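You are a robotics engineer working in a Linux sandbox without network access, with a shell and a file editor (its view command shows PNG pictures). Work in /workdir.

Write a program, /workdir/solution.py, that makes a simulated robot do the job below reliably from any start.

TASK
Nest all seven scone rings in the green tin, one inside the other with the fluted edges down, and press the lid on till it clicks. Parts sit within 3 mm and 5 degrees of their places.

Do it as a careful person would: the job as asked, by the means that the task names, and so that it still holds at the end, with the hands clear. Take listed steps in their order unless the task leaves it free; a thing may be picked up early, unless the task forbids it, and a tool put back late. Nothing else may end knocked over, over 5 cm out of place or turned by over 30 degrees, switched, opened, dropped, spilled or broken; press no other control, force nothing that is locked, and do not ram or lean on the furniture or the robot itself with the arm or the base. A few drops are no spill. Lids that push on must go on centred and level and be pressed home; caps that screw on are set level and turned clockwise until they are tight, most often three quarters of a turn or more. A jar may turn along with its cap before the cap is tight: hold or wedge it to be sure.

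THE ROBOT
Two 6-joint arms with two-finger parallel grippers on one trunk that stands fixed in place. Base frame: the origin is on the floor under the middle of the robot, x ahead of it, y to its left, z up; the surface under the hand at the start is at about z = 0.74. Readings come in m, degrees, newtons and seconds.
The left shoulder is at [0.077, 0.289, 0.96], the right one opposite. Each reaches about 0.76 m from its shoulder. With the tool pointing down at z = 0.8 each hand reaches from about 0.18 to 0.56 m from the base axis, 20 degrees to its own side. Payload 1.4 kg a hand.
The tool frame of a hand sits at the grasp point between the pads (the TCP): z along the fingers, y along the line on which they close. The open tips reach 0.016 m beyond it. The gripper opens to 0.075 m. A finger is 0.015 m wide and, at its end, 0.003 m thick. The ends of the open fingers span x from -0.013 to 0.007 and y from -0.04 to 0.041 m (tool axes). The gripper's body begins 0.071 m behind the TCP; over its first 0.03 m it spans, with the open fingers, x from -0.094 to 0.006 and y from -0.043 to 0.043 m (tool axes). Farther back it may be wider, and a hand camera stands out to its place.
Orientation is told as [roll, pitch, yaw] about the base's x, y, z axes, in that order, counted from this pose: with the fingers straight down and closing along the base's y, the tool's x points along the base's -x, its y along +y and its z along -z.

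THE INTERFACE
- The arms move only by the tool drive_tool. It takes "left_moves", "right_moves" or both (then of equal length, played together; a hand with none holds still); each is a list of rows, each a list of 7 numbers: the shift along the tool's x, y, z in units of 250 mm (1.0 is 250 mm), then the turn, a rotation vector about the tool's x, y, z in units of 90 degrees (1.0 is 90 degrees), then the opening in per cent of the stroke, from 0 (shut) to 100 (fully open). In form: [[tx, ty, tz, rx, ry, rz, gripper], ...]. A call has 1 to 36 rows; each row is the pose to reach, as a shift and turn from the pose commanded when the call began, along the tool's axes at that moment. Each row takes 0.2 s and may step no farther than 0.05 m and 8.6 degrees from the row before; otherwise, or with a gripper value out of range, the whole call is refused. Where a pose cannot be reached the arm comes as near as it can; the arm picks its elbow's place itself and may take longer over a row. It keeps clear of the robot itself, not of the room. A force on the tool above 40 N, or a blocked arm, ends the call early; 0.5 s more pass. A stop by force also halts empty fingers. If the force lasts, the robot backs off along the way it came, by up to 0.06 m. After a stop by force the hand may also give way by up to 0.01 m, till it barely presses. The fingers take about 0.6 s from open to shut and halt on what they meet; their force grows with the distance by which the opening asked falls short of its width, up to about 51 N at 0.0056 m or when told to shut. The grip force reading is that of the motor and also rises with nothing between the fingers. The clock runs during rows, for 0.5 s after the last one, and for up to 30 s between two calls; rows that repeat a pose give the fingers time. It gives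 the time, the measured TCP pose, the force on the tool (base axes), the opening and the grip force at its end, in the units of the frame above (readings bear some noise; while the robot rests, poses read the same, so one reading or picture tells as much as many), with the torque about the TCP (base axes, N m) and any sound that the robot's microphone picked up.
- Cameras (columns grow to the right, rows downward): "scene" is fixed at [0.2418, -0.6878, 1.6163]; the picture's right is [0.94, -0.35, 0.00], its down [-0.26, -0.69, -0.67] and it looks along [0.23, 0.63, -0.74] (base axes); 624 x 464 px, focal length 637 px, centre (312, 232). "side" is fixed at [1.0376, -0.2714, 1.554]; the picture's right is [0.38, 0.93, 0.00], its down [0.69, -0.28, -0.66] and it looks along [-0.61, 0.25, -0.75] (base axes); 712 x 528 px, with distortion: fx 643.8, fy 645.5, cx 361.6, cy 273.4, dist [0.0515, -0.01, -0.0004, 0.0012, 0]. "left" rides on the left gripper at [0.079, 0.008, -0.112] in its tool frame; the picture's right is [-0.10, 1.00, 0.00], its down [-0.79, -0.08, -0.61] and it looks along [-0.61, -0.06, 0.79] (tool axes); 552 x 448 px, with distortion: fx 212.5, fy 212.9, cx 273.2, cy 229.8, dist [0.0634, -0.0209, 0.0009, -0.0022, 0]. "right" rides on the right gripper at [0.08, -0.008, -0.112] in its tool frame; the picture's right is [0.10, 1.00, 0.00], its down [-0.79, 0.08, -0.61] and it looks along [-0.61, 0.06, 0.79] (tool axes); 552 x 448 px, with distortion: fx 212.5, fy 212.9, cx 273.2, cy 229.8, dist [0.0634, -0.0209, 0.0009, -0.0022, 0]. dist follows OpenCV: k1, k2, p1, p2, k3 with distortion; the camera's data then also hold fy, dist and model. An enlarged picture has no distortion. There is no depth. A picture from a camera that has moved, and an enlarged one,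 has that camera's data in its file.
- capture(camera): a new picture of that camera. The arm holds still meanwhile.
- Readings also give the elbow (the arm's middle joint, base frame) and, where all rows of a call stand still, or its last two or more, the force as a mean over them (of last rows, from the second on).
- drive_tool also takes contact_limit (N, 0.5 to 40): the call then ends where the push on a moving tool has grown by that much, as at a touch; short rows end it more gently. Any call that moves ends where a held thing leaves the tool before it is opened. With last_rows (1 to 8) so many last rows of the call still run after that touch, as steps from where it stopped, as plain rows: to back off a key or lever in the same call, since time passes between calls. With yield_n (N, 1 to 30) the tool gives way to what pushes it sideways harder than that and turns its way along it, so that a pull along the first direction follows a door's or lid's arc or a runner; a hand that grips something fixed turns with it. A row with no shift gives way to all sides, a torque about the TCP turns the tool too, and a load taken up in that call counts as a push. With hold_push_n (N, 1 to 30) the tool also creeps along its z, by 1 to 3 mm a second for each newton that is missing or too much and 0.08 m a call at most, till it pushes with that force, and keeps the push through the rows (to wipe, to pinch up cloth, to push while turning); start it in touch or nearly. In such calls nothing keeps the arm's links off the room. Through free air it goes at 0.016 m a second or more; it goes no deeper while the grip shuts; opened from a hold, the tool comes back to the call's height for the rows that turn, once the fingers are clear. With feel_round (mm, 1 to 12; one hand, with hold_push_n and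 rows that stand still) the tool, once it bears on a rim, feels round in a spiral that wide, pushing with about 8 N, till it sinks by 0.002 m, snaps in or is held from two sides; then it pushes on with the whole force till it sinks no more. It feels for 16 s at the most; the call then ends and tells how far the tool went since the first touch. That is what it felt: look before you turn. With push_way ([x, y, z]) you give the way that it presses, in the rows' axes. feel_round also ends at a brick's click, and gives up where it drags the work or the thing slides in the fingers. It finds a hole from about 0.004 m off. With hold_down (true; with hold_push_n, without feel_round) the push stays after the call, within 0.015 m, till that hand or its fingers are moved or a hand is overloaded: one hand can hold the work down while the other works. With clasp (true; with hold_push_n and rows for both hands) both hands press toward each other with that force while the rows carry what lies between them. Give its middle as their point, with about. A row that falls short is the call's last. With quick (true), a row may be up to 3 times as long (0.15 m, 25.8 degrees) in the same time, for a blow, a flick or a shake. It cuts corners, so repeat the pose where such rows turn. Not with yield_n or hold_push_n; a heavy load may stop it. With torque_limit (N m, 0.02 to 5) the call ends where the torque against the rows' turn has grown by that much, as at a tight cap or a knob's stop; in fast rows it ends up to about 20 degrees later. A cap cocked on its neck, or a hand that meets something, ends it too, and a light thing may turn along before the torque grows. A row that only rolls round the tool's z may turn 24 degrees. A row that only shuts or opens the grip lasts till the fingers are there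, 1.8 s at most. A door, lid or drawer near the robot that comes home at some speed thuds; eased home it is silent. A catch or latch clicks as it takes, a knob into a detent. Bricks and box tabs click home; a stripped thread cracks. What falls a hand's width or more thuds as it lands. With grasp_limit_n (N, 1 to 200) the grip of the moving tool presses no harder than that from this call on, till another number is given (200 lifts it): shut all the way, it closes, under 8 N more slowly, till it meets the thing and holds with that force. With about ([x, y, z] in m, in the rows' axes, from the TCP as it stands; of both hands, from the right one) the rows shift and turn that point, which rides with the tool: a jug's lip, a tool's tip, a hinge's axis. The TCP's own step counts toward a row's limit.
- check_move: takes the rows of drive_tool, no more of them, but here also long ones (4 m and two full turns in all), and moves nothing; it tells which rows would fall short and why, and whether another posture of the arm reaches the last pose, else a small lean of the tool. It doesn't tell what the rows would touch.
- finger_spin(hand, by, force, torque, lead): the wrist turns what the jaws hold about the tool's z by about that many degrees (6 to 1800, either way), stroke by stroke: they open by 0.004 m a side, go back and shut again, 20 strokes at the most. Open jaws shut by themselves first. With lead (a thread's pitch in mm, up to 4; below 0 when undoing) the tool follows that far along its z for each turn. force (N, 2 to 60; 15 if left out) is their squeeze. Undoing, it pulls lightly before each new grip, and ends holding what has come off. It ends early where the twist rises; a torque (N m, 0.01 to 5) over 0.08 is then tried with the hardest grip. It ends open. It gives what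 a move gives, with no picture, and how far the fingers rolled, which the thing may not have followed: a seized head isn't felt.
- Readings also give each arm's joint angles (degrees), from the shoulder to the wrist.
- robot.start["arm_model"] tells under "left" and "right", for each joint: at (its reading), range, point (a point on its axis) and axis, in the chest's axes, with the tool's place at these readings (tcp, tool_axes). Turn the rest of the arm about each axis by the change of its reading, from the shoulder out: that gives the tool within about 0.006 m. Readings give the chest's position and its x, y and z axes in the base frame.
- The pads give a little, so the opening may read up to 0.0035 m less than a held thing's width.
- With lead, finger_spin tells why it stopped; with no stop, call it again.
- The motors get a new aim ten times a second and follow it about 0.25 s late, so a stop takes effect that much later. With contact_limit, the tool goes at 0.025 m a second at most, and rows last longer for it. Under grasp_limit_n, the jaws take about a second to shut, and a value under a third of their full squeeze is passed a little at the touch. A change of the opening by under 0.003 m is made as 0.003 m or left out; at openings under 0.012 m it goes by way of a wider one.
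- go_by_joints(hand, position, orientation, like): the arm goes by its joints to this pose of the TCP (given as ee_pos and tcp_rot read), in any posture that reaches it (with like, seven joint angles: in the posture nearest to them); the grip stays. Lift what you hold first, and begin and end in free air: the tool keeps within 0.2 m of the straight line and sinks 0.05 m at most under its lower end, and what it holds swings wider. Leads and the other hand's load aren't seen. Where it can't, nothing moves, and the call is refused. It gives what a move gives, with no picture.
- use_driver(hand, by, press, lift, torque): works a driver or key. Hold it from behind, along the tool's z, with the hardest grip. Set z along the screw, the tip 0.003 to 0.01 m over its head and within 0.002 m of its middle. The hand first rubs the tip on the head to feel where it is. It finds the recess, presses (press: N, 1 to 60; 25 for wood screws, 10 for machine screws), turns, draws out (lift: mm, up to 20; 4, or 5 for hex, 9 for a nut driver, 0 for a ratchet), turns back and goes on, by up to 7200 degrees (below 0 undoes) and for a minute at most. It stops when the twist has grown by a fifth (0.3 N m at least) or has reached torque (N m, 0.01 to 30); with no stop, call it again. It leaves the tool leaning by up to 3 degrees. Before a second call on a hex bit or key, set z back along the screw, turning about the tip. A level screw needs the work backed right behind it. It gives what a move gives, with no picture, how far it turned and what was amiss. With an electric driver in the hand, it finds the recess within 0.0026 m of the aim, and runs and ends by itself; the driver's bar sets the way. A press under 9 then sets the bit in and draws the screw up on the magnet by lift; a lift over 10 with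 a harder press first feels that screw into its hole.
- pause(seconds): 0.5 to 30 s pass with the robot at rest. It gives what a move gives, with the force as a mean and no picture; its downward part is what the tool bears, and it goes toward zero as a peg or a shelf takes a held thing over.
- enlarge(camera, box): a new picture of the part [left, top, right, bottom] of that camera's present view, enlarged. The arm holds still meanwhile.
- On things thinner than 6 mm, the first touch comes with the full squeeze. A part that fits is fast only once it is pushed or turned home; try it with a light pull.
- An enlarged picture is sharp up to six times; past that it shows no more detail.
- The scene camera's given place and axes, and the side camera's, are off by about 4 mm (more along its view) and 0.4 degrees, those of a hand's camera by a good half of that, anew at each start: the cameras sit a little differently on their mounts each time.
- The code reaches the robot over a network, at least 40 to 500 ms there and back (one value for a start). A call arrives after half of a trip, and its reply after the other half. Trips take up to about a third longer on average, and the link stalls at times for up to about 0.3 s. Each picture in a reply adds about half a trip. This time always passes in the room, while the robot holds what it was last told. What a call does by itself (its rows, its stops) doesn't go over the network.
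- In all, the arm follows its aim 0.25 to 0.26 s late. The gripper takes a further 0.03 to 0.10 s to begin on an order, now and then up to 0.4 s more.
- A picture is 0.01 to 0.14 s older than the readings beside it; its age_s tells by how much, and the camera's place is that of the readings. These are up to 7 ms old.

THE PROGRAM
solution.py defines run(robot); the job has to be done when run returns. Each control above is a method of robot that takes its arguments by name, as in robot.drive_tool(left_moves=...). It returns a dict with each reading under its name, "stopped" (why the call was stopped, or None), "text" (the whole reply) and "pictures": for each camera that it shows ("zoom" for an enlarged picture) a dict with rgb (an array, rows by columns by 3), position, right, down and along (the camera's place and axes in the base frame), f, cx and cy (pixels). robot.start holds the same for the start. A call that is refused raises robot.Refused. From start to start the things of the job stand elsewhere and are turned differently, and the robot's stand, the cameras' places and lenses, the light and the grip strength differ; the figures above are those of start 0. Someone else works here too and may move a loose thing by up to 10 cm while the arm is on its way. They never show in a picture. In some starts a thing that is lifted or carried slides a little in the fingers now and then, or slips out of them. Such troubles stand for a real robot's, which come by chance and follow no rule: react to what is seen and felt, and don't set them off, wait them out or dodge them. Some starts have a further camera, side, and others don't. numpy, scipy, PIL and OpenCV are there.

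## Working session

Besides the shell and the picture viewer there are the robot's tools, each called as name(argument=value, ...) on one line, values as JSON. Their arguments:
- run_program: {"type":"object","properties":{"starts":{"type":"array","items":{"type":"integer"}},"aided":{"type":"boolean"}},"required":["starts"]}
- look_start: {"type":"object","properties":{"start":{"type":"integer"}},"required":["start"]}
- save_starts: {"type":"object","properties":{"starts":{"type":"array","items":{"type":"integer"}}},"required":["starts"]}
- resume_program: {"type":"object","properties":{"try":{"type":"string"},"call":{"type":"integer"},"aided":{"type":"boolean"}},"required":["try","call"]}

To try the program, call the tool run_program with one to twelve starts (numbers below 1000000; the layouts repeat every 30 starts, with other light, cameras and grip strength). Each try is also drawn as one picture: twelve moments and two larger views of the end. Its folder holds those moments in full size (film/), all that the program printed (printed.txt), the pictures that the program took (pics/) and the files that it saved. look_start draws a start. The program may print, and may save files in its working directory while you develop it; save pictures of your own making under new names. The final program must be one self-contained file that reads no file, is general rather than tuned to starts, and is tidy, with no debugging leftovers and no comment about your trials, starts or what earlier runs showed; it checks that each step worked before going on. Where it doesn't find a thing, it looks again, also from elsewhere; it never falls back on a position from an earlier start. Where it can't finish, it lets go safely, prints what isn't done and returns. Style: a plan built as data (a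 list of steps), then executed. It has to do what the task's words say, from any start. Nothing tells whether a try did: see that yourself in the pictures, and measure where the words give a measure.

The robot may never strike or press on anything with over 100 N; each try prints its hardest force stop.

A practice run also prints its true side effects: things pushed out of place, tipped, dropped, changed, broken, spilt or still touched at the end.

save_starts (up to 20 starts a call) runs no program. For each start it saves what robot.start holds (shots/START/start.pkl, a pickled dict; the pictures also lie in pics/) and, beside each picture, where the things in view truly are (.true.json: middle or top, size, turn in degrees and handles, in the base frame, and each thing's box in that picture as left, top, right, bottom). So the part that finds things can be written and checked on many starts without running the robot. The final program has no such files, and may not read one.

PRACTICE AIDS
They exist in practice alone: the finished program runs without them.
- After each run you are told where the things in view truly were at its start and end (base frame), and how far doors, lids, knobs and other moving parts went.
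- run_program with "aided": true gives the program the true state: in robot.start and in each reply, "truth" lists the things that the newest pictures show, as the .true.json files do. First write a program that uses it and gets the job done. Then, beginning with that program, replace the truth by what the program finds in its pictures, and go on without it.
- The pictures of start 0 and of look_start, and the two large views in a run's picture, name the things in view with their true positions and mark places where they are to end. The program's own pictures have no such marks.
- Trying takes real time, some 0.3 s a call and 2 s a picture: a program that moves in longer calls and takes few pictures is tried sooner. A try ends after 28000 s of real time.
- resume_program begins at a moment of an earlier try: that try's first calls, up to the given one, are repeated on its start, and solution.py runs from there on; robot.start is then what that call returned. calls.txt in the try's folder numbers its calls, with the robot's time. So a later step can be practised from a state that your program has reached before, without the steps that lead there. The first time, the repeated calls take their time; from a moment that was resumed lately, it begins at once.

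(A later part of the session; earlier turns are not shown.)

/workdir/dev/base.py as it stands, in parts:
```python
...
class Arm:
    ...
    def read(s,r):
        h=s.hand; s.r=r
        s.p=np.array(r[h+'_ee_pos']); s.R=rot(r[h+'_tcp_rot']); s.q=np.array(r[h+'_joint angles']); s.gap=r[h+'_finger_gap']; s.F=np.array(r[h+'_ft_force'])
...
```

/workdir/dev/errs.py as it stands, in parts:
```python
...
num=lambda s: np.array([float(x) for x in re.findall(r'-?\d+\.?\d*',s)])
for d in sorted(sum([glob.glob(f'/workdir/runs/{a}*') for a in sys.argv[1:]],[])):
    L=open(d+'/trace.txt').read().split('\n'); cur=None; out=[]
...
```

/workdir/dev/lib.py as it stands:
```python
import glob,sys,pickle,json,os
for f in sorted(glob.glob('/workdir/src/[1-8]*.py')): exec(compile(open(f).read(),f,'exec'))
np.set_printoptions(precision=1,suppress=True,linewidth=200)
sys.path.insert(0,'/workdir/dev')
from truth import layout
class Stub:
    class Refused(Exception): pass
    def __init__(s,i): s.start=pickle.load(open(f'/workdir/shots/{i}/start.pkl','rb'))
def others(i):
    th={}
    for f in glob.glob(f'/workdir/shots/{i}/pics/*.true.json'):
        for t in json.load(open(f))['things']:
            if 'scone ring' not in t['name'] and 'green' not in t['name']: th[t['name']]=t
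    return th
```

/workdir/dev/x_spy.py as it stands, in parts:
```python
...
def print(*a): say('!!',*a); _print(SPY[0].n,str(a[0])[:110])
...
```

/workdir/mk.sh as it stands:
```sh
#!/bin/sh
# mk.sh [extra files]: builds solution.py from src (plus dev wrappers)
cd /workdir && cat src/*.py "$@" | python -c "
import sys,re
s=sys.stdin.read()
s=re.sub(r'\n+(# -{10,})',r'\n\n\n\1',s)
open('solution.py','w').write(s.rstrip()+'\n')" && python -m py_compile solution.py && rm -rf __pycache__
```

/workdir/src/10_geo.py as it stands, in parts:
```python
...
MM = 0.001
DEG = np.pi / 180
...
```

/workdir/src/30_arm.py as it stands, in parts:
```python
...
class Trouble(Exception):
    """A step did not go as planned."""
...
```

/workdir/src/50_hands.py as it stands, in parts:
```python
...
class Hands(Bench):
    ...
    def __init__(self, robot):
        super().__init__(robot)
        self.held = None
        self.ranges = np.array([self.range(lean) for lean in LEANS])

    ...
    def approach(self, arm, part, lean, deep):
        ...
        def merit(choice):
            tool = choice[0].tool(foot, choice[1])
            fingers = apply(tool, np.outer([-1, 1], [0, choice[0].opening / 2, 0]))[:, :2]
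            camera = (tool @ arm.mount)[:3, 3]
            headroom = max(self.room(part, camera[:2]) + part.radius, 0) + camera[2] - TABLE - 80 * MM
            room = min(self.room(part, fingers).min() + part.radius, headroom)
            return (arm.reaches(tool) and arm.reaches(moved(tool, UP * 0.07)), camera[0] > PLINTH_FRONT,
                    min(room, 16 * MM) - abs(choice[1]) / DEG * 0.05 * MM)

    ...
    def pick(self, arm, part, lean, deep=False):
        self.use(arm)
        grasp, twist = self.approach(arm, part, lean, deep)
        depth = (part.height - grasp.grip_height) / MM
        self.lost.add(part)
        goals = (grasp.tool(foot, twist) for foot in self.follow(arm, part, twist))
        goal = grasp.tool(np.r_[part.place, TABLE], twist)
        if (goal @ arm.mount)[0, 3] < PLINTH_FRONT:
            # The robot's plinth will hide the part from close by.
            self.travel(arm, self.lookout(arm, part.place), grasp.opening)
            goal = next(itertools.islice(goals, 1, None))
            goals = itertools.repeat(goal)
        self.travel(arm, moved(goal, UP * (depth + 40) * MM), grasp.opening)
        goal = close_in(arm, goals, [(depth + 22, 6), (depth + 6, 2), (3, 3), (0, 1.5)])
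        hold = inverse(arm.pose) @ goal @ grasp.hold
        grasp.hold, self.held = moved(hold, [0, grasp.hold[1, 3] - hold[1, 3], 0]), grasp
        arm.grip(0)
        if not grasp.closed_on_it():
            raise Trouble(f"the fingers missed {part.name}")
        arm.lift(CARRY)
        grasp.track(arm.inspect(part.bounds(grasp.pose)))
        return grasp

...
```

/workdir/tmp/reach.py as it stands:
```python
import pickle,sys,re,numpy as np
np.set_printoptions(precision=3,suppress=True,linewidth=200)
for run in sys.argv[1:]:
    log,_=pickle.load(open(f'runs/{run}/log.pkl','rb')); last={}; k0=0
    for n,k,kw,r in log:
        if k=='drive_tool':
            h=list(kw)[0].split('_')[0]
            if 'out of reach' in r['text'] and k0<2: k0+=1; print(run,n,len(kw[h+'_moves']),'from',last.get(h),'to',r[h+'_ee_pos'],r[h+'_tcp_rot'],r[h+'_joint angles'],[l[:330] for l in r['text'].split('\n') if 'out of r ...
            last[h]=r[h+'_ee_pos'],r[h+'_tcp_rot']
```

run_program(starts=[102,124,114,91,87,90,92,97,99,100,101,103], aided=true)

```text
start 102: the program ran to its end; ended at 597 s after 492 calls; force stops 0; side effects: none; picture: runs/028_start102/film.png
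truly, at the start (base frame, m): green ring tin middle [0.432, 0.346, 0.76], turned 36.0 degrees; fluted scone ring middle [0.489, 0.055, 0.756], turned -13.0 degrees; fluted scone ring middle [0.203, 0.425, 0.756], turned 168.0 degrees; fluted scone ring middle [0.576, 0.045, 0.756], turned 70.0 degrees; fluted scone ring middle [0.239, 0.239, 0.756], turned -166.0 degrees; fluted scone ring middle [0.486, 0.219, 0.756], turned -28.0 degrees; fluted scone ring middle [0.342, 0.168, 0.756], turned -146.0 degrees; fluted scone ring middle [0.664, 0.153, 0.756], turned -167.0 degrees; green tin lid middle [0.316, 0.49, 0.757], turned -107.0 degrees; leaflet middle [0.63, 0.452, 0.873], turned -43.0 degrees
truly, at the end (base frame, m): green ring tin middle [0.432, 0.347, 0.76], turned 36.0 degrees; fluted scone ring middle [0.432, 0.346, 0.76], turned 23.0 degrees; fluted scone ring middle [0.432, 0.347, 0.76], turned 135.0 degrees; fluted scone ring middle [0.432, 0.347, 0.76], turned 103.0 degrees; fluted scone ring middle [0.433, 0.348, 0.76], turned -100.0 degrees; fluted scone ring middle [0.431, 0.347, 0.76], turned -12.0 degrees; fluted scone ring middle [0.433, 0.347, 0.76], turned -111.0 degrees; fluted scone ring middle [0.431, 0.347, 0.76], turned -151.0 degrees; green tin lid middle [0.432, 0.347, 0.788], turned -136.0 degrees; leaflet middle [0.63, 0.452, 0.873], turned -43.0 degrees
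492 All seven rings are nested in the tin and the lid has clicked on.

start 124: the program ran to its end; ended at 644 s after 581 calls; force stops 0; side effects: none; picture: runs/028_start124/film.png
truly, at the start (base frame, m): green ring tin middle [0.73, 0.188, 0.76], turned -153.0 degrees; fluted scone ring middle [0.318, 0.161, 0.756], turned 145.0 degrees; fluted scone ring middle [0.505, 0.45, 0.756], turned 55.0 degrees; fluted scone ring middle [0.564, 0.232, 0.756], turned 49.0 degrees; fluted scone ring middle [0.231, 0.33, 0.756], turned 50.0 degrees; fluted scone ring middle [0.381, 0.278, 0.756], turned 132.0 degrees; fluted scone ring middle [0.388, 0.463, 0.756], turned -151.0 degrees; fluted scone ring middle [0.553, 0.056, 0.756], turned -114.0 degrees; green tin lid middle [0.294, 0.557, 0.757], turned -148.0 degrees
truly, at the end (base frame, m): green ring tin middle [0.478, 0.161, 0.76], turned -161.0 degrees; fluted scone ring middle [0.478, 0.162, 0.76], turned 151.0 degrees; fluted scone ring middle [0.478, 0.162, 0.76], turned 17.0 degrees; fluted scone ring middle [0.478, 0.161, 0.76], turned 37.0 degrees; fluted scone ring middle [0.479, 0.162, 0.76], turned 61.0 degrees; fluted scone ring middle [0.478, 0.16, 0.76], turned 117.0 degrees; fluted scone ring middle [0.479, 0.161, 0.76], turned 162.0 degrees; fluted scone ring middle [0.478, 0.161, 0.76], turned -111.0 degrees; green tin lid middle [0.478, 0.161, 0.788], turned 143.0 degrees
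128 Could not nest the 90 mm ring: the left arm stopped short (stopped in row 10 (left hand): the held thing left 
316 Could not nest the 60 mm ring: the left arm stopped short (out of reach).
581 All seven rings are nested in the tin and the lid has clicked on.

start 114: the program ran to its end; ended at 752 s after 605 calls; force stops 0; side effects: none; picture: runs/028_start114/film.png
truly, at the start (base frame, m): green ring tin middle [0.484, 0.195, 0.76], turned 90.0 degrees; fluted scone ring middle [0.464, 0.006, 0.756], turned 34.0 degrees; fluted scone ring middle [0.645, 0.099, 0.756], turned -155.0 degrees; fluted scone ring middle [0.705, -0.249, 0.756], turned 7.0 degrees; fluted scone ring middle [0.445, 0.33, 0.756], turned -23.0 degrees; fluted scone ring middle [0.475, -0.212, 0.756], turned 111.0 degrees; fluted scone ring middle [0.35, 0.067, 0.756], turned 123.0 degrees; fluted scone ring middle [0.588, -0.164, 0.756], turned -174.0 degrees; green tin lid middle [0.649, 0.27, 0.757], turned 28.0 degrees; black pivot nut middle [0.471, -0.632, 0.797], turned -90.0 degrees; spare oven door middle [0.547, -0.523, 0.78], turned -90.0 degrees; brass keeper nut middle [0.439, -0.682, 0.8], turned -90.0 degrees; latch keeper middle [0.471, -0.682, 0.784], turned -90.0 degrees; brass keeper nut middle [0.503, -0.682, 0.8], turned -90.0 degrees; new latch middle [0.471, -0.688, 0.799], turned -90.0 degrees
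truly, at the end (base frame, m): green ring tin middle [0.484, 0.194, 0.76], turned 90.0 degrees; fluted scone ring middle [0.484, 0.195, 0.76], turned 54.0 degrees; fluted scone ring middle [0.484, 0.194, 0.76], turned -170.0 degrees; fluted scone ring middle [0.483, 0.194, 0.76], turned 68.0 degrees; fluted scone ring middle [0.484, 0.195, 0.76], turned -42.0 degrees; fluted scone ring middle [0.484, 0.195, 0.76], turned 156.0 degrees; fluted scone ring middle [0.483, 0.193, 0.76], turned 149.0 degrees; fluted scone ring middle [0.484, 0.195, 0.76], turned -118.0 degrees; green tin lid middle [0.484, 0.194, 0.788], turned 17.0 degrees; black pivot nut middle [0.471, -0.632, 0.797], turned -90.0 degrees; brass keeper nut middle [0.439, -0.682, 0.8], turned -90.0 degrees; spare oven door middle [0.547, -0.523, 0.78], turned -90.0 degrees; latch keeper middle [0.471, -0.682, 0.784], turned -90.0 degrees; new latch middle [0.471, -0.688, 0.799], turned -90.0 degrees; brass keeper nut middle [0.503, -0.682, 0.8], turned -90.0 degrees
210 Could not nest the 70 mm ring: the 70 mm ring is no longer where it was.
605 All seven rings are nested in the tin and the lid has clicked on.

start 91: the program ran to its end; ended at 702 s after 487 calls; force stops 0; side effects: none; picture: runs/028_start91/film.png
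truly, at the start (base frame, m): green ring tin middle [0.539, -0.062, 0.76], turned 87.0 degrees; fluted scone ring middle [0.65, 0.04, 0.756], turned 180.0 degrees; fluted scone ring middle [0.438, -0.012, 0.756], turned -142.0 degrees; fluted scone ring middle [0.434, -0.134, 0.756], turned -96.0 degrees; fluted scone ring middle [0.376, 0.145, 0.756], turned -150.0 degrees; fluted scone ring middle [0.331, -0.256, 0.756], turned 57.0 degrees; fluted scone ring middle [0.52, 0.1, 0.756], turned -75.0 degrees; fluted scone ring middle [0.549, -0.255, 0.756], turned -122.0 degrees; green tin lid middle [0.584, 0.239, 0.757], turned -170.0 degrees; spare oven door middle [0.497, -0.623, 0.78], turned -90.0 degrees; black pivot nut middle [0.421, -0.732, 0.797], turned -90.0 degrees; brass keeper nut middle [0.389, -0.782, 0.8], turned -90.0 degrees; latch keeper middle [0.421, -0.782, 0.784], turned -90.0 degrees; brass keeper nut middle [0.453, -0.782, 0.8], turned -90.0 degrees; new latch middle [0.421, -0.788, 0.799], turned -90.0 degrees
truly, at the end (base frame, m): green ring tin middle [0.34, -0.052, 0.76], turned 101.0 degrees; fluted scone ring middle [0.341, -0.051, 0.76], turned 151.0 degrees; fluted scone ring middle [0.34, -0.052, 0.76], turned -138.0 degrees; fluted scone ring middle [0.34, -0.052, 0.76], turned -78.0 degrees; fluted scone ring middle [0.34, -0.051, 0.76], turned -175.0 degrees; fluted scone ring middle [0.34, -0.053, 0.76], turned 91.0 degrees; fluted scone ring middle [0.341, -0.053, 0.76], turned -105.0 degrees; fluted scone ring middle [0.34, -0.052, 0.76], turned -83.0 degrees; green tin lid middle [0.34, -0.052, 0.788], turned 146.0 degrees; spare oven door middle [0.497, -0.623, 0.78], turned -90.0 degrees; black pivot nut middle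 [0.421, -0.732, 0.797], turned -90.0 degrees; brass keeper nut middle [0.389, -0.782, 0.8], turned -90.0 degrees
487 All seven rings are nested in the tin and the lid has clicked on.

start 87: the program ran to its end; ended at 786 s after 544 calls; force stops 0; side effects: none; picture: runs/028_start87/film.png
truly, at the start (base frame, m): green ring tin middle [0.45, -0.065, 0.76], turned -86.0 degrees; fluted scone ring middle [0.637, -0.066, 0.756], turned 66.0 degrees; fluted scone ring middle [0.323, -0.116, 0.756], turned -42.0 degrees; fluted scone ring middle [0.367, -0.312, 0.756], turned -160.0 degrees; fluted scone ring middle [0.317, 0.042, 0.756], turned 116.0 degrees; fluted scone ring middle [0.417, -0.218, 0.756], turned 111.0 degrees; fluted scone ring middle [0.539, 0.087, 0.756], turned -83.0 degrees; fluted scone ring middle [0.56, -0.338, 0.756], turned 16.0 degrees; green tin lid middle [0.612, 0.282, 0.757], turned -163.0 degrees
truly, at the end (base frame, m): green ring tin middle [0.432, -0.06, 0.76], turned -82.0 degrees; fluted scone ring middle [0.433, -0.06, 0.76], turned 75.0 degrees; fluted scone ring middle [0.431, -0.06, 0.76], turned -47.0 degrees; fluted scone ring middle [0.433, -0.061, 0.76], turned -127.0 degrees; fluted scone ring middle [0.432, -0.06, 0.76], turned 96.0 degrees; fluted scone ring middle [0.431, -0.06, 0.76], turned 133.0 degrees; fluted scone ring middle [0.432, -0.06, 0.76], turned -104.0 degrees; fluted scone ring middle [0.431, -0.06, 0.76], turned 55.0 degrees; green tin lid middle [0.432, -0.06, 0.788], turned 155.0 degrees; spare oven door middle [0.497, -0.623, 0.78], turned -90.0 degrees; black pivot nut middle [0.421, -0.732, 0.797], turned -90.0 degrees; brass keeper nut middle [0.389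, -0.782, 0.8], turned -90.0 degrees
348 Could not nest the 40 mm ring: the 40 mm ring is no longer where it was.
544 All seven rings are nested in the tin and the lid has clicked on.

start 90: the program ran to its end; ended at 474 s after 488 calls; force stops 0; side effects: none; picture: runs/028_start90/film.png
truly, at the start (base frame, m): green ring tin middle [0.57, -0.084, 0.76], turned 64.0 degrees; fluted scone ring middle [0.469, 0.092, 0.756], turned -120.0 degrees; fluted scone ring middle [0.453, -0.088, 0.756], turned 61.0 degrees; fluted scone ring middle [0.545, -0.24, 0.756], turned -2.0 degrees; fluted scone ring middle [0.556, 0.062, 0.756], turned 126.0 degrees; fluted scone ring middle [0.435, -0.206, 0.756], turned 17.0 degrees; fluted scone ring middle [0.341, -0.055, 0.756], turned 58.0 degrees; fluted scone ring middle [0.489, -0.33, 0.756], turned -93.0 degrees; green tin lid middle [0.576, 0.2, 0.757], turned -4.0 degrees
truly, at the end (base frame, m): green ring tin middle [0.402, 0.033, 0.76], turned 85.0 degrees; fluted scone ring middle [0.403, 0.031, 0.76], turned -130.0 degrees; fluted scone ring middle [0.401, 0.031, 0.76], turned 76.0 degrees; fluted scone ring middle [0.402, 0.032, 0.76], turned 35.0 degrees; fluted scone ring middle [0.401, 0.032, 0.76], turned 114.0 degrees; fluted scone ring middle [0.402, 0.032, 0.76], turned 49.0 degrees; fluted scone ring middle [0.402, 0.033, 0.76], turned 74.0 degrees; fluted scone ring middle [0.403, 0.033, 0.76], turned -46.0 degrees; green tin lid middle [0.402, 0.033, 0.788], turned -31.0 degrees; spare oven door middle [0.497, -0.623, 0.78], turned -90.0 degrees; black pivot nut middle [0.421, -0.732, 0.797], turned -90.0 degrees; brass keeper nut middle [0.389, -0.782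, 0.8], turned -90.0 degrees
488 All seven rings are nested in the tin and the lid has clicked on.

start 92: the program ran to its end; ended at 549 s after 534 calls; force stops 0; side effects: none; picture: runs/028_start92/film.png
truly, at the start (base frame, m): green ring tin middle [0.436, 0.119, 0.76], turned 123.0 degrees; fluted scone ring middle [0.575, -0.231, 0.756], turned -167.0 degrees; fluted scone ring middle [0.24, -0.094, 0.756], turned -165.0 degrees; fluted scone ring middle [0.602, -0.042, 0.756], turned -41.0 degrees; fluted scone ring middle [0.445, 0.271, 0.756], turned 151.0 degrees; fluted scone ring middle [0.364, -0.031, 0.756], turned -175.0 degrees; fluted scone ring middle [0.605, 0.11, 0.756], turned 145.0 degrees; fluted scone ring middle [0.466, -0.202, 0.756], turned -63.0 degrees; green tin lid middle [0.597, 0.265, 0.757], turned 31.0 degrees
truly, at the end (base frame, m): green ring tin middle [0.435, 0.119, 0.76], turned 123.0 degrees; fluted scone ring middle [0.435, 0.12, 0.76], turned -119.0 degrees; fluted scone ring middle [0.434, 0.119, 0.76], turned -127.0 degrees; fluted scone ring middle [0.435, 0.117, 0.76], turned -23.0 degrees; fluted scone ring middle [0.435, 0.119, 0.76], turned 130.0 degrees; fluted scone ring middle [0.435, 0.119, 0.76], turned -154.0 degrees; fluted scone ring middle [0.435, 0.119, 0.76], turned 137.0 degrees; fluted scone ring middle [0.435, 0.118, 0.76], turned -34.0 degrees; green tin lid middle [0.435, 0.119, 0.788], turned 9.0 degrees; black pivot nut middle [0.421, -0.682, 0.797], turned -90.0 degrees; spare oven door middle [0.497, -0.573, 0.78], turned -90.0 degrees; brass keeper nut middle [0.389, -0.732, 0.8], turned -90.0 degrees; latch keeper middle [0.421, -0.732, 0.784],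 turned -90.0 degrees; brass keeper nut middle [0.453, -0.732, 0.8], turned -90.0 degrees; new latch middle [0.421, -0.738, 0.799], turned -90.0 degrees
534 All seven rings are nested in the tin and the lid has clicked on.

start 97: the program ran to its end; ended at 753 s after 620 calls; force stops 0; side effects: none; picture: runs/028_start97/film.png
truly, at the start (base frame, m): green ring tin middle [0.527, -0.07, 0.76], turned -89.0 degrees; fluted scone ring middle [0.475, 0.132, 0.756], turned -145.0 degrees; fluted scone ring middle [0.485, 0.233, 0.756], turned -128.0 degrees; fluted scone ring middle [0.546, -0.192, 0.756], turned 162.0 degrees; fluted scone ring middle [0.266, 0.005, 0.756], turned 171.0 degrees; fluted scone ring middle [0.386, 0.02, 0.756], turned -49.0 degrees; fluted scone ring middle [0.638, -0.061, 0.756], turned -93.0 degrees; fluted scone ring middle [0.321, -0.211, 0.756], turned 128.0 degrees; green tin lid middle [0.351, 0.244, 0.757], turned 92.0 degrees
truly, at the end (base frame, m): green ring tin middle [0.443, -0.107, 0.76], turned -89.0 degrees; fluted scone ring middle [0.442, -0.108, 0.76], turned -176.0 degrees; fluted scone ring middle [0.442, -0.108, 0.76], turned -177.0 degrees; fluted scone ring middle [0.442, -0.108, 0.76], turned 176.0 degrees; fluted scone ring middle [0.442, -0.107, 0.76], turned 142.0 degrees; fluted scone ring middle [0.443, -0.107, 0.76], turned -76.0 degrees; fluted scone ring middle [0.443, -0.108, 0.76], turned -108.0 degrees; fluted scone ring middle [0.445, -0.107, 0.76], turned 137.0 degrees; green tin lid middle [0.443, -0.107, 0.788], turned 47.0 degrees; spare oven door middle [0.497, -0.623, 0.78], turned -90.0 degrees; black pivot nut middle [0.421, -0.732, 0.797],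 turned -90.0 degrees; brass keeper nut middle [0.389, -0.782, 0.8], turned -90.0 degrees
72 Could not stand the tin within easy reach: the tin is no longer where it was.
392 Could not nest the 40 mm ring: something is in the right hand's way.
620 All seven rings are nested in the tin and the lid has clicked on.

start 99: the program ran to its end; ended at 586 s after 540 calls; force stops 0; side effects: none; picture: runs/028_start99/film.png
truly, at the start (base frame, m): green ring tin middle [0.503, 0.075, 0.76], turned 0.0 degrees; fluted scone ring middle [0.5, -0.014, 0.756], turned 80.0 degrees; fluted scone ring middle [0.351, -0.119, 0.756], turned -34.0 degrees; fluted scone ring middle [0.368, -0.224, 0.756], turned 32.0 degrees; fluted scone ring middle [0.579, -0.029, 0.756], turned -167.0 degrees; fluted scone ring middle [0.245, -0.066, 0.756], turned -115.0 degrees; fluted scone ring middle [0.339, 0.226, 0.756], turned -97.0 degrees; fluted scone ring middle [0.599, -0.209, 0.756], turned 29.0 degrees; green tin lid middle [0.629, 0.338, 0.757], turned -70.0 degrees; black pivot nut middle [0.421, -0.632, 0.797], turned -90.0 degrees; spare oven door middle [0.497, -0.523, 0.78], turned -90.0 degrees; brass keeper nut middle [0.389, -0.682, 0.8], turned -90.0 degrees; latch keeper middle [0.421, -0.682, 0.784], turned -90.0 degrees; brass keeper nut middle [0.453, -0.682, 0.8], turned -90.0 degrees; new latch middle [0.421, -0.688, 0.799], turned -90.0 degrees
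truly, at the end (base frame, m): green ring tin middle [0.381, 0.003, 0.76], turned -17.0 degrees; fluted scone ring middle [0.383, 0.003, 0.76], turned 92.0 degrees; fluted scone ring middle [0.381, 0.003, 0.76], turned -21.0 degrees; fluted scone ring middle [0.381, 0.002, 0.76], turned 61.0 degrees; fluted scone ring middle [0.381, 0.003, 0.76], turned -151.0 degrees; fluted scone ring middle [0.381, 0.004, 0.76], turned -126.0 degrees; fluted scone ring middle [0.381, 0.003, 0.76], turned -123.0 degrees; fluted scone ring middle [0.382, 0.002, 0.76], turned 61.0 degrees; green tin lid middle [0.381, 0.003, 0.788], turned -115.0 degrees; black pivot nut middle [0.421, -0.632, 0.797], turned -90.0 degrees; brass keeper nut middle [0.389, -0.682, 0.8], turned -90.0 degrees; spare oven door middle [0.497, -0.523, 0.78], turned -90.0 degrees; latch keeper middle [0.421, -0.682, 0.784], turned -90.0 degrees; new latch middle [0.421, -0.688, 0.799], turned -90.0 degrees; brass keeper nut middle [0.453, -0.682, 0.8], turned -90.0 degrees
540 All seven rings are nested in the tin and the lid has clicked on.

start 100: the program ran to its end; ended at 518 s after 492 calls; force stops 0; side effects: none; picture: runs/028_start100/film.png
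truly, at the start (base frame, m): green ring tin middle [0.48, -0.116, 0.76], turned -50.0 degrees; fluted scone ring middle [0.46, 0.148, 0.756], turned 120.0 degrees; fluted scone ring middle [0.309, -0.079, 0.756], turned 54.0 degrees; fluted scone ring middle [0.609, -0.194, 0.756], turned -133.0 degrees; fluted scone ring middle [0.611, -0.064, 0.756], turned -75.0 degrees; fluted scone ring middle [0.413, -0.325, 0.756], turned -119.0 degrees; fluted scone ring middle [0.487, 0.049, 0.756], turned -70.0 degrees; fluted scone ring middle [0.607, -0.334, 0.756], turned -132.0 degrees; green tin lid middle [0.571, 0.292, 0.757], turned 109.0 degrees; black pivot nut middle [0.421, -0.732, 0.797], turned -90.0 degrees; spare oven door middle [0.497, -0.623, 0.78], turned -90.0 degrees; brass keeper nut middle [0.389, -0.782, 0.8], turned -90.0 degrees; latch keeper middle [0.421, -0.782, 0.784], turned -90.0 degrees; brass keeper nut middle [0.453, -0.782, 0.8], turned -90.0 degrees; new latch middle [0.421, -0.788, 0.799], turned -90.0 degrees
truly, at the end (base frame, m): green ring tin middle [0.364, 0.014, 0.76], turned -28.0 degrees; fluted scone ring middle [0.364, 0.013, 0.76], turned 97.0 degrees; fluted scone ring middle [0.365, 0.014, 0.76], turned 67.0 degrees; fluted scone ring middle [0.364, 0.014, 0.76], turned -97.0 degrees; fluted scone ring middle [0.365, 0.014, 0.76], turned -51.0 degrees; fluted scone ring middle [0.364, 0.014, 0.76], turned -68.0 degrees; fluted scone ring middle [0.363, 0.014, 0.76], turned -84.0 degrees; fluted scone ring middle [0.364, 0.013, 0.76], turned -80.0 degrees; green tin lid middle [0.364, 0.014, 0.788], turned 66.0 degrees; spare oven door middle [0.497, -0.623, 0.78], turned -90.0 degrees; black pivot nut middle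 [0.421, -0.732, 0.797], turned -90.0 degrees; brass keeper nut middle [0.389, -0.782, 0.8], turned -90.0 degrees
492 All seven rings are nested in the tin and the lid has clicked on.

start 101: the program ran to its end; ended at 474 s after 484 calls; force stops 0; side effects: none; picture: runs/028_start101/film.png
truly, at the start (base frame, m): green ring tin middle [0.307, -0.12, 0.76], turned 18.0 degrees; fluted scone ring middle [0.39, 0.11, 0.756], turned 25.0 degrees; fluted scone ring middle [0.561, -0.055, 0.756], turned 149.0 degrees; fluted scone ring middle [0.481, -0.1, 0.756], turned 58.0 degrees; fluted scone ring middle [0.369, 0.19, 0.756], turned 24.0 degrees; fluted scone ring middle [0.466, -0.204, 0.756], turned 169.0 degrees; fluted scone ring middle [0.496, 0.081, 0.756], turned 19.0 degrees; fluted scone ring middle [0.547, -0.343, 0.756], turned 174.0 degrees; green tin lid middle [0.552, 0.255, 0.757], turned 98.0 degrees; spare oven door middle [0.497, -0.623, 0.78], turned -90.0 degrees; black pivot nut middle [0.421, -0.732, 0.797], turned -90.0 degrees; brass keeper nut middle [0.389, -0.782, 0.8], turned -90.0 degrees; latch keeper middle [0.421, -0.782, 0.784], turned -90.0 degrees; brass keeper nut middle [0.453, -0.782, 0.8], turned -90.0 degrees; new latch middle [0.421, -0.788, 0.799], turned -90.0 degrees
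truly, at the end (base frame, m): green ring tin middle [0.364, -0.038, 0.76], turned 23.0 degrees; fluted scone ring middle [0.364, -0.039, 0.76], turned 6.0 degrees; fluted scone ring middle [0.364, -0.038, 0.76], turned 164.0 degrees; fluted scone ring middle [0.363, -0.038, 0.76], turned 74.0 degrees; fluted scone ring middle [0.363, -0.038, 0.76], turned -5.0 degrees; fluted scone ring middle [0.363, -0.039, 0.76], turned -161.0 degrees; fluted scone ring middle [0.364, -0.038, 0.76], turned -3.0 degrees; fluted scone ring middle [0.364, -0.039, 0.76], turned -140.0 degrees; green tin lid middle [0.364, -0.038, 0.788], turned 54.0 degrees; spare oven door middle [0.497, -0.623, 0.78], turned -90.0 degrees; black pivot nut middle [0.421, -0.732, 0.797], turned -90.0 degrees; brass keeper nut middle [0.389, -0.782, 0.8], turned -90.0 degrees
484 All seven rings are nested in the tin and the lid has clicked on.

start 103: the program ran to its end; ended at 559 s after 529 calls; force stops 0; side effects: none; picture: runs/028_start103/film.png
truly, at the start (base frame, m): green ring tin middle [0.372, -0.196, 0.76], turned -89.0 degrees; fluted scone ring middle [0.517, 0.159, 0.756], turned -168.0 degrees; fluted scone ring middle [0.31, -0.005, 0.756], turned -125.0 degrees; fluted scone ring middle [0.503, -0.108, 0.756], turned -65.0 degrees; fluted scone ring middle [0.414, 0.188, 0.756], turned 108.0 degrees; fluted scone ring middle [0.481, 0.061, 0.756], turned -142.0 degrees; fluted scone ring middle [0.617, 0.093, 0.756], turned 102.0 degrees; fluted scone ring middle [0.56, -0.214, 0.756], turned 15.0 degrees; green tin lid middle [0.428, 0.326, 0.757], turned -120.0 degrees
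truly, at the end (base frame, m): green ring tin middle [0.372, -0.196, 0.76], turned -89.0 degrees; fluted scone ring middle [0.371, -0.196, 0.76], turned 147.0 degrees; fluted scone ring middle [0.372, -0.195, 0.76], turned -157.0 degrees; fluted scone ring middle [0.372, -0.197, 0.76], turned -71.0 degrees; fluted scone ring middle [0.371, -0.197, 0.76], turned 59.0 degrees; fluted scone ring middle [0.372, -0.196, 0.76], turned -165.0 degrees; fluted scone ring middle [0.372, -0.195, 0.76], turned 60.0 degrees; fluted scone ring middle [0.371, -0.197, 0.76], turned 24.0 degrees; green tin lid middle [0.372, -0.196, 0.788], turned 171.0 degrees; spare oven door middle [0.497, -0.523, 0.78], turned -90.0 degrees; brass keeper nut middle [0.389, -0.682, 0.8], turned -90.0 degrees; latch keeper middle [0.421, -0.682, 0.784], turned -90.0 degrees; new latch middle [0.421, -0.688, 0.799], turned -90.0 degrees
529 All seven rings are nested in the tin and the lid has clicked on.
```

View /workdir/runs/028_start124/film.png

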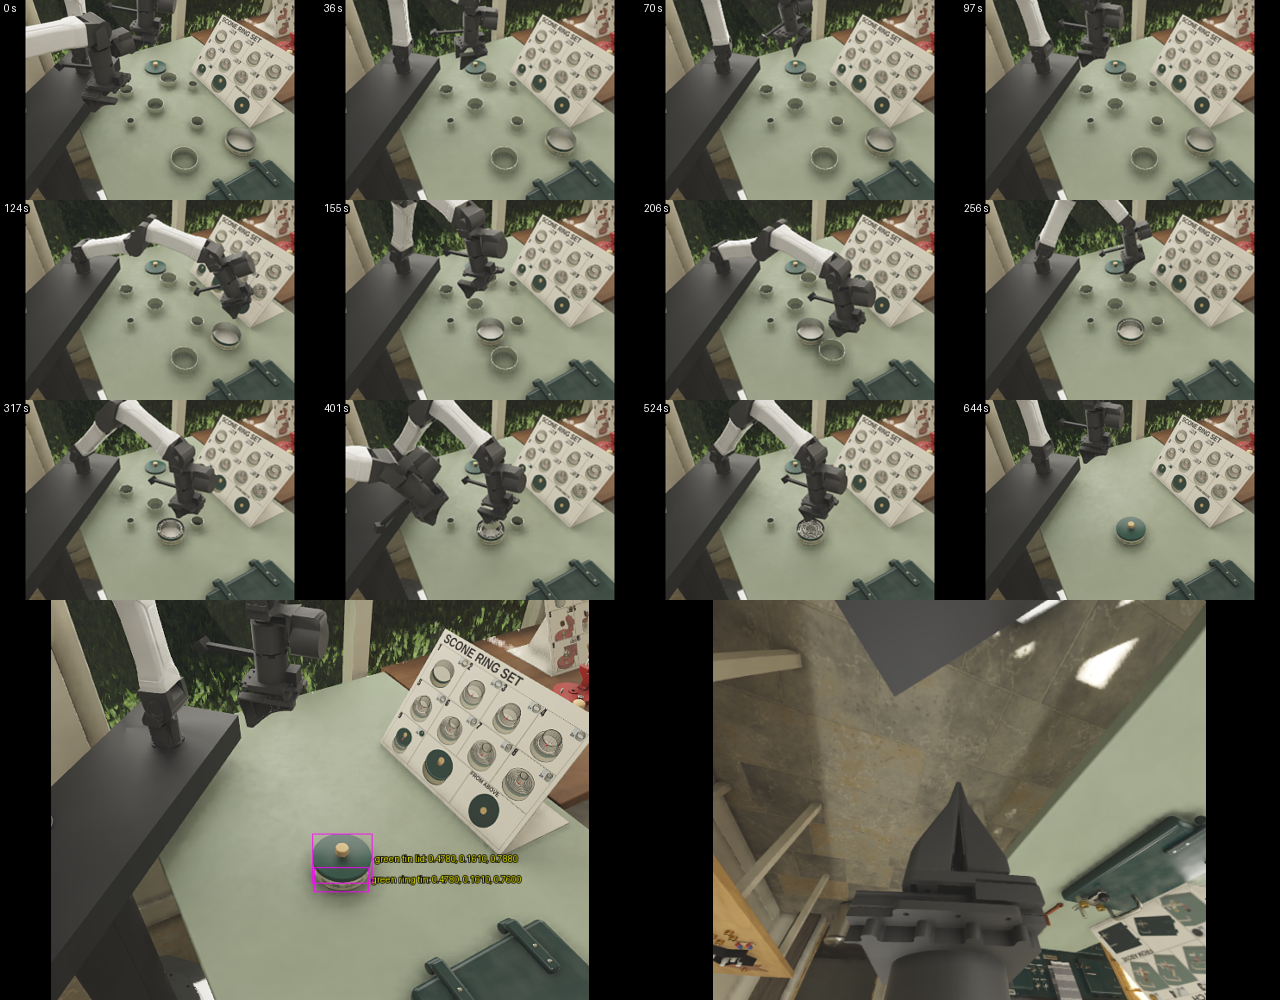

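```bash
cd /workdir; python tmp/reach.py 028_start124; grep -n -B12 -A6 '316 !!' runs/028_start124/trace.txt | cut -c1-170; grep -B10 -A3 '392 !!' runs/028_start97/trace.txt | cut -c1-170; python dev/land.py 028; grep NUDGED runs/028*/trace.txt
```

```text
028_start124 316 6 from ([0.2255, 0.328, 0.8139], [-1.4, -13.1, 69.8]) to [0.2256, 0.3284, 0.8131] [-1.5, -13.0, 70.0] [-12.1, -12.9, 0.0, 155.8, 28.9, 100.2, 57.0] ["left hand out of reach, approached as far as the arm can: row 2 (row 2: the arm would meet the robot's body; short by 0.005 m and 0.0 degrees)"]
197-296     cross right tin 0.51 held 0.68 by [ 0.1 -0.  -0.1] err [-0.5  0.8 -0.1]
198-298   tin sup 0.54 z -3.0 mid [-0.4 -0.2 20.9] err [-0.4  0.7 -0.1] tilt [ 0.3 -0.4] 1 F [ 1.3 -0.4  0.5]
199-299     cross right tin 0.51 held 0.68 by [ 0.1 -0.  -0.1] err [-0.3  0.7 -0.2]
200-301   tin sup 0.54 z -3.0 mid [-1.3 -0.1 16. ] err [-0.1  0.1  0. ] tilt [ 0.2 -0.6] 1 F [ 1.8 -0.2  0. ]
201-302     cross right tin 0.48 held 0.69 by [ 0.1 -0.  -0.1] err [ 0.1  0.1 -0.1]
202-304   tin sup 0.54 z -2.7 mid [ 0.2 -0.9 15.2] err [ 0.1 -0.1  0.2] tilt [ 0.  -0.4] 0 F [-1.8  0.1 -3. ]
203-305     cross right tin 0.49 held 0.71 by [-0.4  0.2  0.4] err [-0.3  0.1  0.5]
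204-308   sight view_tin tin sup 0.54 d [ 0.6 -1.5 -2.6] z -2.6 tilt [-0.7  0.4] vs true [-4.4 -1.2]
205-308   tin sup 0.53 90(0.79) 80(0.79) 70(0.62)
206-308 seated 70 True 90:[ 0.1 -0.2]/[0. 0.] 80:[ 0.7 -0. ]/[1. 0.] 70:[ 0.1 -0.8]/[ 0. -1.]
207-313   sight follow 60 sup 0.66 d [-1.5 -2.1  3. ] z 3.0 tilt [ 0.4 -0.2] vs true [-6.6  2.3]
208-315   sight follow 60 sup 0.65 d [-0.2 -0.8  0.4] z 2.5 tilt [ 0.4 -0.2] vs true [-6.7  1.7]
209:316 !! Could not nest the 60 mm ring: the left arm stopped short (out of reach).
210-319   sight view_tin tin sup 0.51 d [ 1.2 -3.6 -3.3] z -3.3 tilt [-0.5  0.6] vs true [-3.9 -3.3]
211-319   tin sup 0.50 90(0.79) 80(0.80) 70(0.64) 60(0.11)
212-319 seated 60 False 90:[ 0.1 -0.2]/[0. 0.] 80:[ 0.7 -0. ]/[1. 0.] 70:[ 0.1 -0.8]/[ 0. -1.]
213-321   sight glance 60 sup 0.69 d [ 1.6  2.5 -0.2] z -0.2 tilt [1.9 0.6] vs true [-4.8  4.1]
214-321   learn left [-0.2  1.2 -0.8  2.   0.3  2.2]
215-330   sight follow 60 sup 0.69 d [ 1.2  0.9 -0.2] z -0.2 tilt [0.1 0. ] vs true [-3.9  4.4]
383     cross left tin 0.54 held 0.00 by [0. 0. 0.] err [ 2.1 -0.1 -2.5]
385   tin sup 0.45 z 1.5 mid [-1.9 -1.3 33.9] err [ 2.  -0.  -2.1] tilt [-0.1 -0.1] 1 F [-3.6 -1.3  1.8]
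386   sight view_tin tin sup 0.53 d [-2.4 -8.   4.7] z 4.7 tilt [-0.1  0.7] vs true [ 2.5 -0.6]
386     cross left tin 0.54 held 0.00 by [0. 0. 0.] err [ 2.  -0.  -2.1]
388   tin sup 0.45 z 1.5 mid [-0.9 -0.5 33.3] err [ 3.   0.7 -1.6] tilt [ 0.6 -0. ] 2 F [-3.6 -2.5  4.3]
389   sight view_tin tin sup 0.52 d [-2.4 -8.   4.7] z 4.7 tilt [-0.   0.7] vs true [ 2.6 -0.6]
389     cross left tin 0.54 held 0.00 by [0. 0. 0.] err [ 3.   0.7 -1.6]
391   tin sup 0.45 z 1.5 mid [-1.1 -0.5 33.4] err [ 2.8  0.8 -1.6] tilt [ 1.  -0.1] 2 F [-0.8 -0.3  4.9]
392   sight view_tin tin sup 0.53 d [-2.2 -7.8  4.6] z 4.6 tilt [-0.1  0.7] vs true [ 1.8 -0.6]
392     cross left tin 0.54 held 0.00 by [0. 0. 0.] err [ 2.8  0.8 -1.6]
392 !! Could not nest the 40 mm ring: something is in the right hand's way.
400 put down 40 [350.  40.]
403   sight view_tin tin sup 0.44 d [ 0.2 -0.8  1.8] z 1.8 tilt [0.5 0. ] vs true [4.2 6.3]
403   tin sup 0.43 90(0.75) 80(0.74) 70(0.75) 60(0.76) 50(0.70) 40(0.26)
028_start100 433 30 mid [ 0.7 -0.4 13.9] err [-0.   0.4 -0.1] landed [ 2.5 -0.2] true [ 2.8 -0.1] sup 0.69
028_start102 282 60 mid [ 0.7  1.2 13.4] err [-0.6 -0.7  0.4] landed [1.  1.1] true [1.2 1.9] sup 0.53
028_start114 134 90 mid [-0.   0.5 14.3] err [-0.   0.5  0.3] landed [ 1.3 -1.9] true [ 1.5 -1.7] sup 0.59
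028_start124 511 30 mid [ 0.6  0.1 13.2] err [-0.4 -0.2  1.2] landed [2.1 0.9] true [2.8 1. ] sup 0.73
028_start87 467 30 mid [-0.7 -0.4 11.7] err [ 0.7 -0.1  0.7] landed [-2.8 -0.3] true [-2.8 -0.6] sup 0.75
028_start90 321 60 mid [-0.5 -0.2 12.8] err [-0.3  1.2  0.8] landed [-0.8 -1.1] true [-1. -2.] sup 0.67
028_start90 401 40 mid [ 0.7  0.8 10.8] err [ 1.4  1.5 -1.2] landed [-1.6  0.2] true [-2.1 -0.7] sup 0.78
028_start91 218 70 mid [-0.3 -0.1 11.6] err [ 1.1 -0.  -0.4] landed [-1.1 -0.6] true [-2.1 -0.8] sup 0.67
028_start91 337 40 mid [-0.4  0.8 10.7] err [ 1.8  0.2 -0.3] landed [-2.4  0.8] true [-2.2  0.6] sup 0.70
028_start92 472 30 mid [-0.2  0.3 12.8] err [ 1.1 -0.2  0.8] landed [-1.8  0.4] true [-2.2  0. ] sup 0.70
028_start97 130 90 mid [ 0.6  0.  18. ] err [-0.3  0.5 -1. ] landed [ 1.2 -0.6] true [ 1.3 -1.8] sup 0.64
028_start97 193 80 mid [-0.7 -0.1 11.4] err [-0.7  2.1 -0.6] landed [-0.4 -0.9] true [-0.  -2.2] sup 0.66
028_start97 448 40 mid [-0.  -0.8 15.1] err [ 2.7  0.1 -1.9] landed [-2.2 -0.4] true [-2.7 -0.9] sup 0.71
028_start97 548 30 mid [-0.  -0.   9.1] err [ 2.2 -0.1 -0.9] landed [-0.9  0.4] true [-2.2  0. ] sup 0.72
028_start99 286 60 mid [-0.6 -0.   9.4] err [ 1.6 -0.7 -0.6] landed [-1.5  0.5] true [-2.1  0.6] sup 0.75
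028_start99 437 30 mid [ 0.6  0.3 12.2] err [ 2.7 -0.4 -0.8] landed [-3.2  0.6] true [-3.6  0.6] sup 0.75
wall 36 landed [-0.26 -0.26] [0.82 0.65] shift [-0.2  -0.26] [0.79 0.71] err [0.33 0.16] [0.58 0.66] seat est-true [0.01 0.05] [0.41 0.51]
60,50 24 landed [-0.37  0.01] [0.7  0.61] shift [-0.49  0.03] [0.56 0.52] err [ 0.37 -0.04] [0.66 0.53] seat est-true [0.01 0.1 ] [0.4  0.45]
40,30 24 landed [-0.64  0.25] [1.48 0.57] shift [-0.71  0.15] [1.32 0.61] err [0.41 0.07] [1.1  0.48] seat est-true [-0.01  0.23] [0.57 0.39]
runs/028_start100/trace.txt:448 NUDGED 30 [-0.3 -0.5] [ 0. -1.]
runs/028_start101/trace.txt:437 NUDGED 30 [ 0.5 -1.4] [ 1. -1.]
runs/028_start103/trace.txt:457 NUDGED 30 [-1.2 -0.3] [-1.  0.]
runs/028_start114/trace.txt:154 NUDGED 90 [-0.5 -0. ] [0. 0.]
runs/028_start114/trace.txt:541 NUDGED 30 [0.1 0.1] [0. 0.]
runs/028_start124/trace.txt:265 NUDGED 80 [0.5 0.1] [1. 0.]
runs/028_start124/trace.txt:531 NUDGED 30 [0.1 0.7] [0. 0.]
runs/028_start87/trace.txt:218 NUDGED 80 [0.6 0.1] [1. 0.]
runs/028_start87/trace.txt:484 NUDGED 30 [ 1.  -0.1] [ 1. -1.]
runs/028_start91/trace.txt:358 NUDGED 40 [-0.3  0.2] [0. 0.]
runs/028_start92/trace.txt:493 NUDGED 30 [-0.6  0.6] [-1.  1.]
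runs/028_start97/trace.txt:469 NUDGED 40 [-0.7 -0.5] [-1. -1.]
runs/028_start99/trace.txt:460 NUDGED 30 [1.  0.3] [0. 0.]
```

```bash
cd /workdir && python - <<'E'
def sub(f,a,b):
    s=open(f).read(); assert s.count(a)==1,(f,a,s.count(a)); open(f,'w').write(s.replace(a,b))
H='src/50_hands.py'
sub(H,"        self.held = None\n        self.ranges","        self.held, self.failed_twists = None, []\n        self.ranges")
sub(H,"min(room, 16 * MM) - abs(choice[1]) / DEG * 0.05 * MM)","min(room, 16 * MM) - (abs(choice[1]) / (20 * DEG) + 3 * self.failed_twists.count(choice[1])) * MM)")
sub(H,"        self.lost.add(part)\n        goals = (grasp","        self.lost.add(part)\n        self.failed_twists.append(twist)\n        goals = (grasp")
sub(H,'''            raise Trouble(f"the fingers missed {part.name}")
''','''            raise Trouble(f"the fingers missed {part.name}")
        self.failed_twists.clear()
''')
E
./mk.sh dev/x_spy.py
cat > dev/end.py <<'E'
"""end.py run-prefix: final state from the last truths + troubles"""
import sys,glob,pickle,numpy as np,re
for run in sorted(sum([glob.glob(f'/workdir/runs/{a}*') for a in sys.argv[1].split(',')],[])):
    T=open(run+'/trace.txt').read().split('\n')
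    print(run.split('/')[-1],[re.sub('Could not |the | mm ring','',l)[:90] for l in T if '!!' in l and 'All seven' not in l])
E
```

```text
(no output)
```

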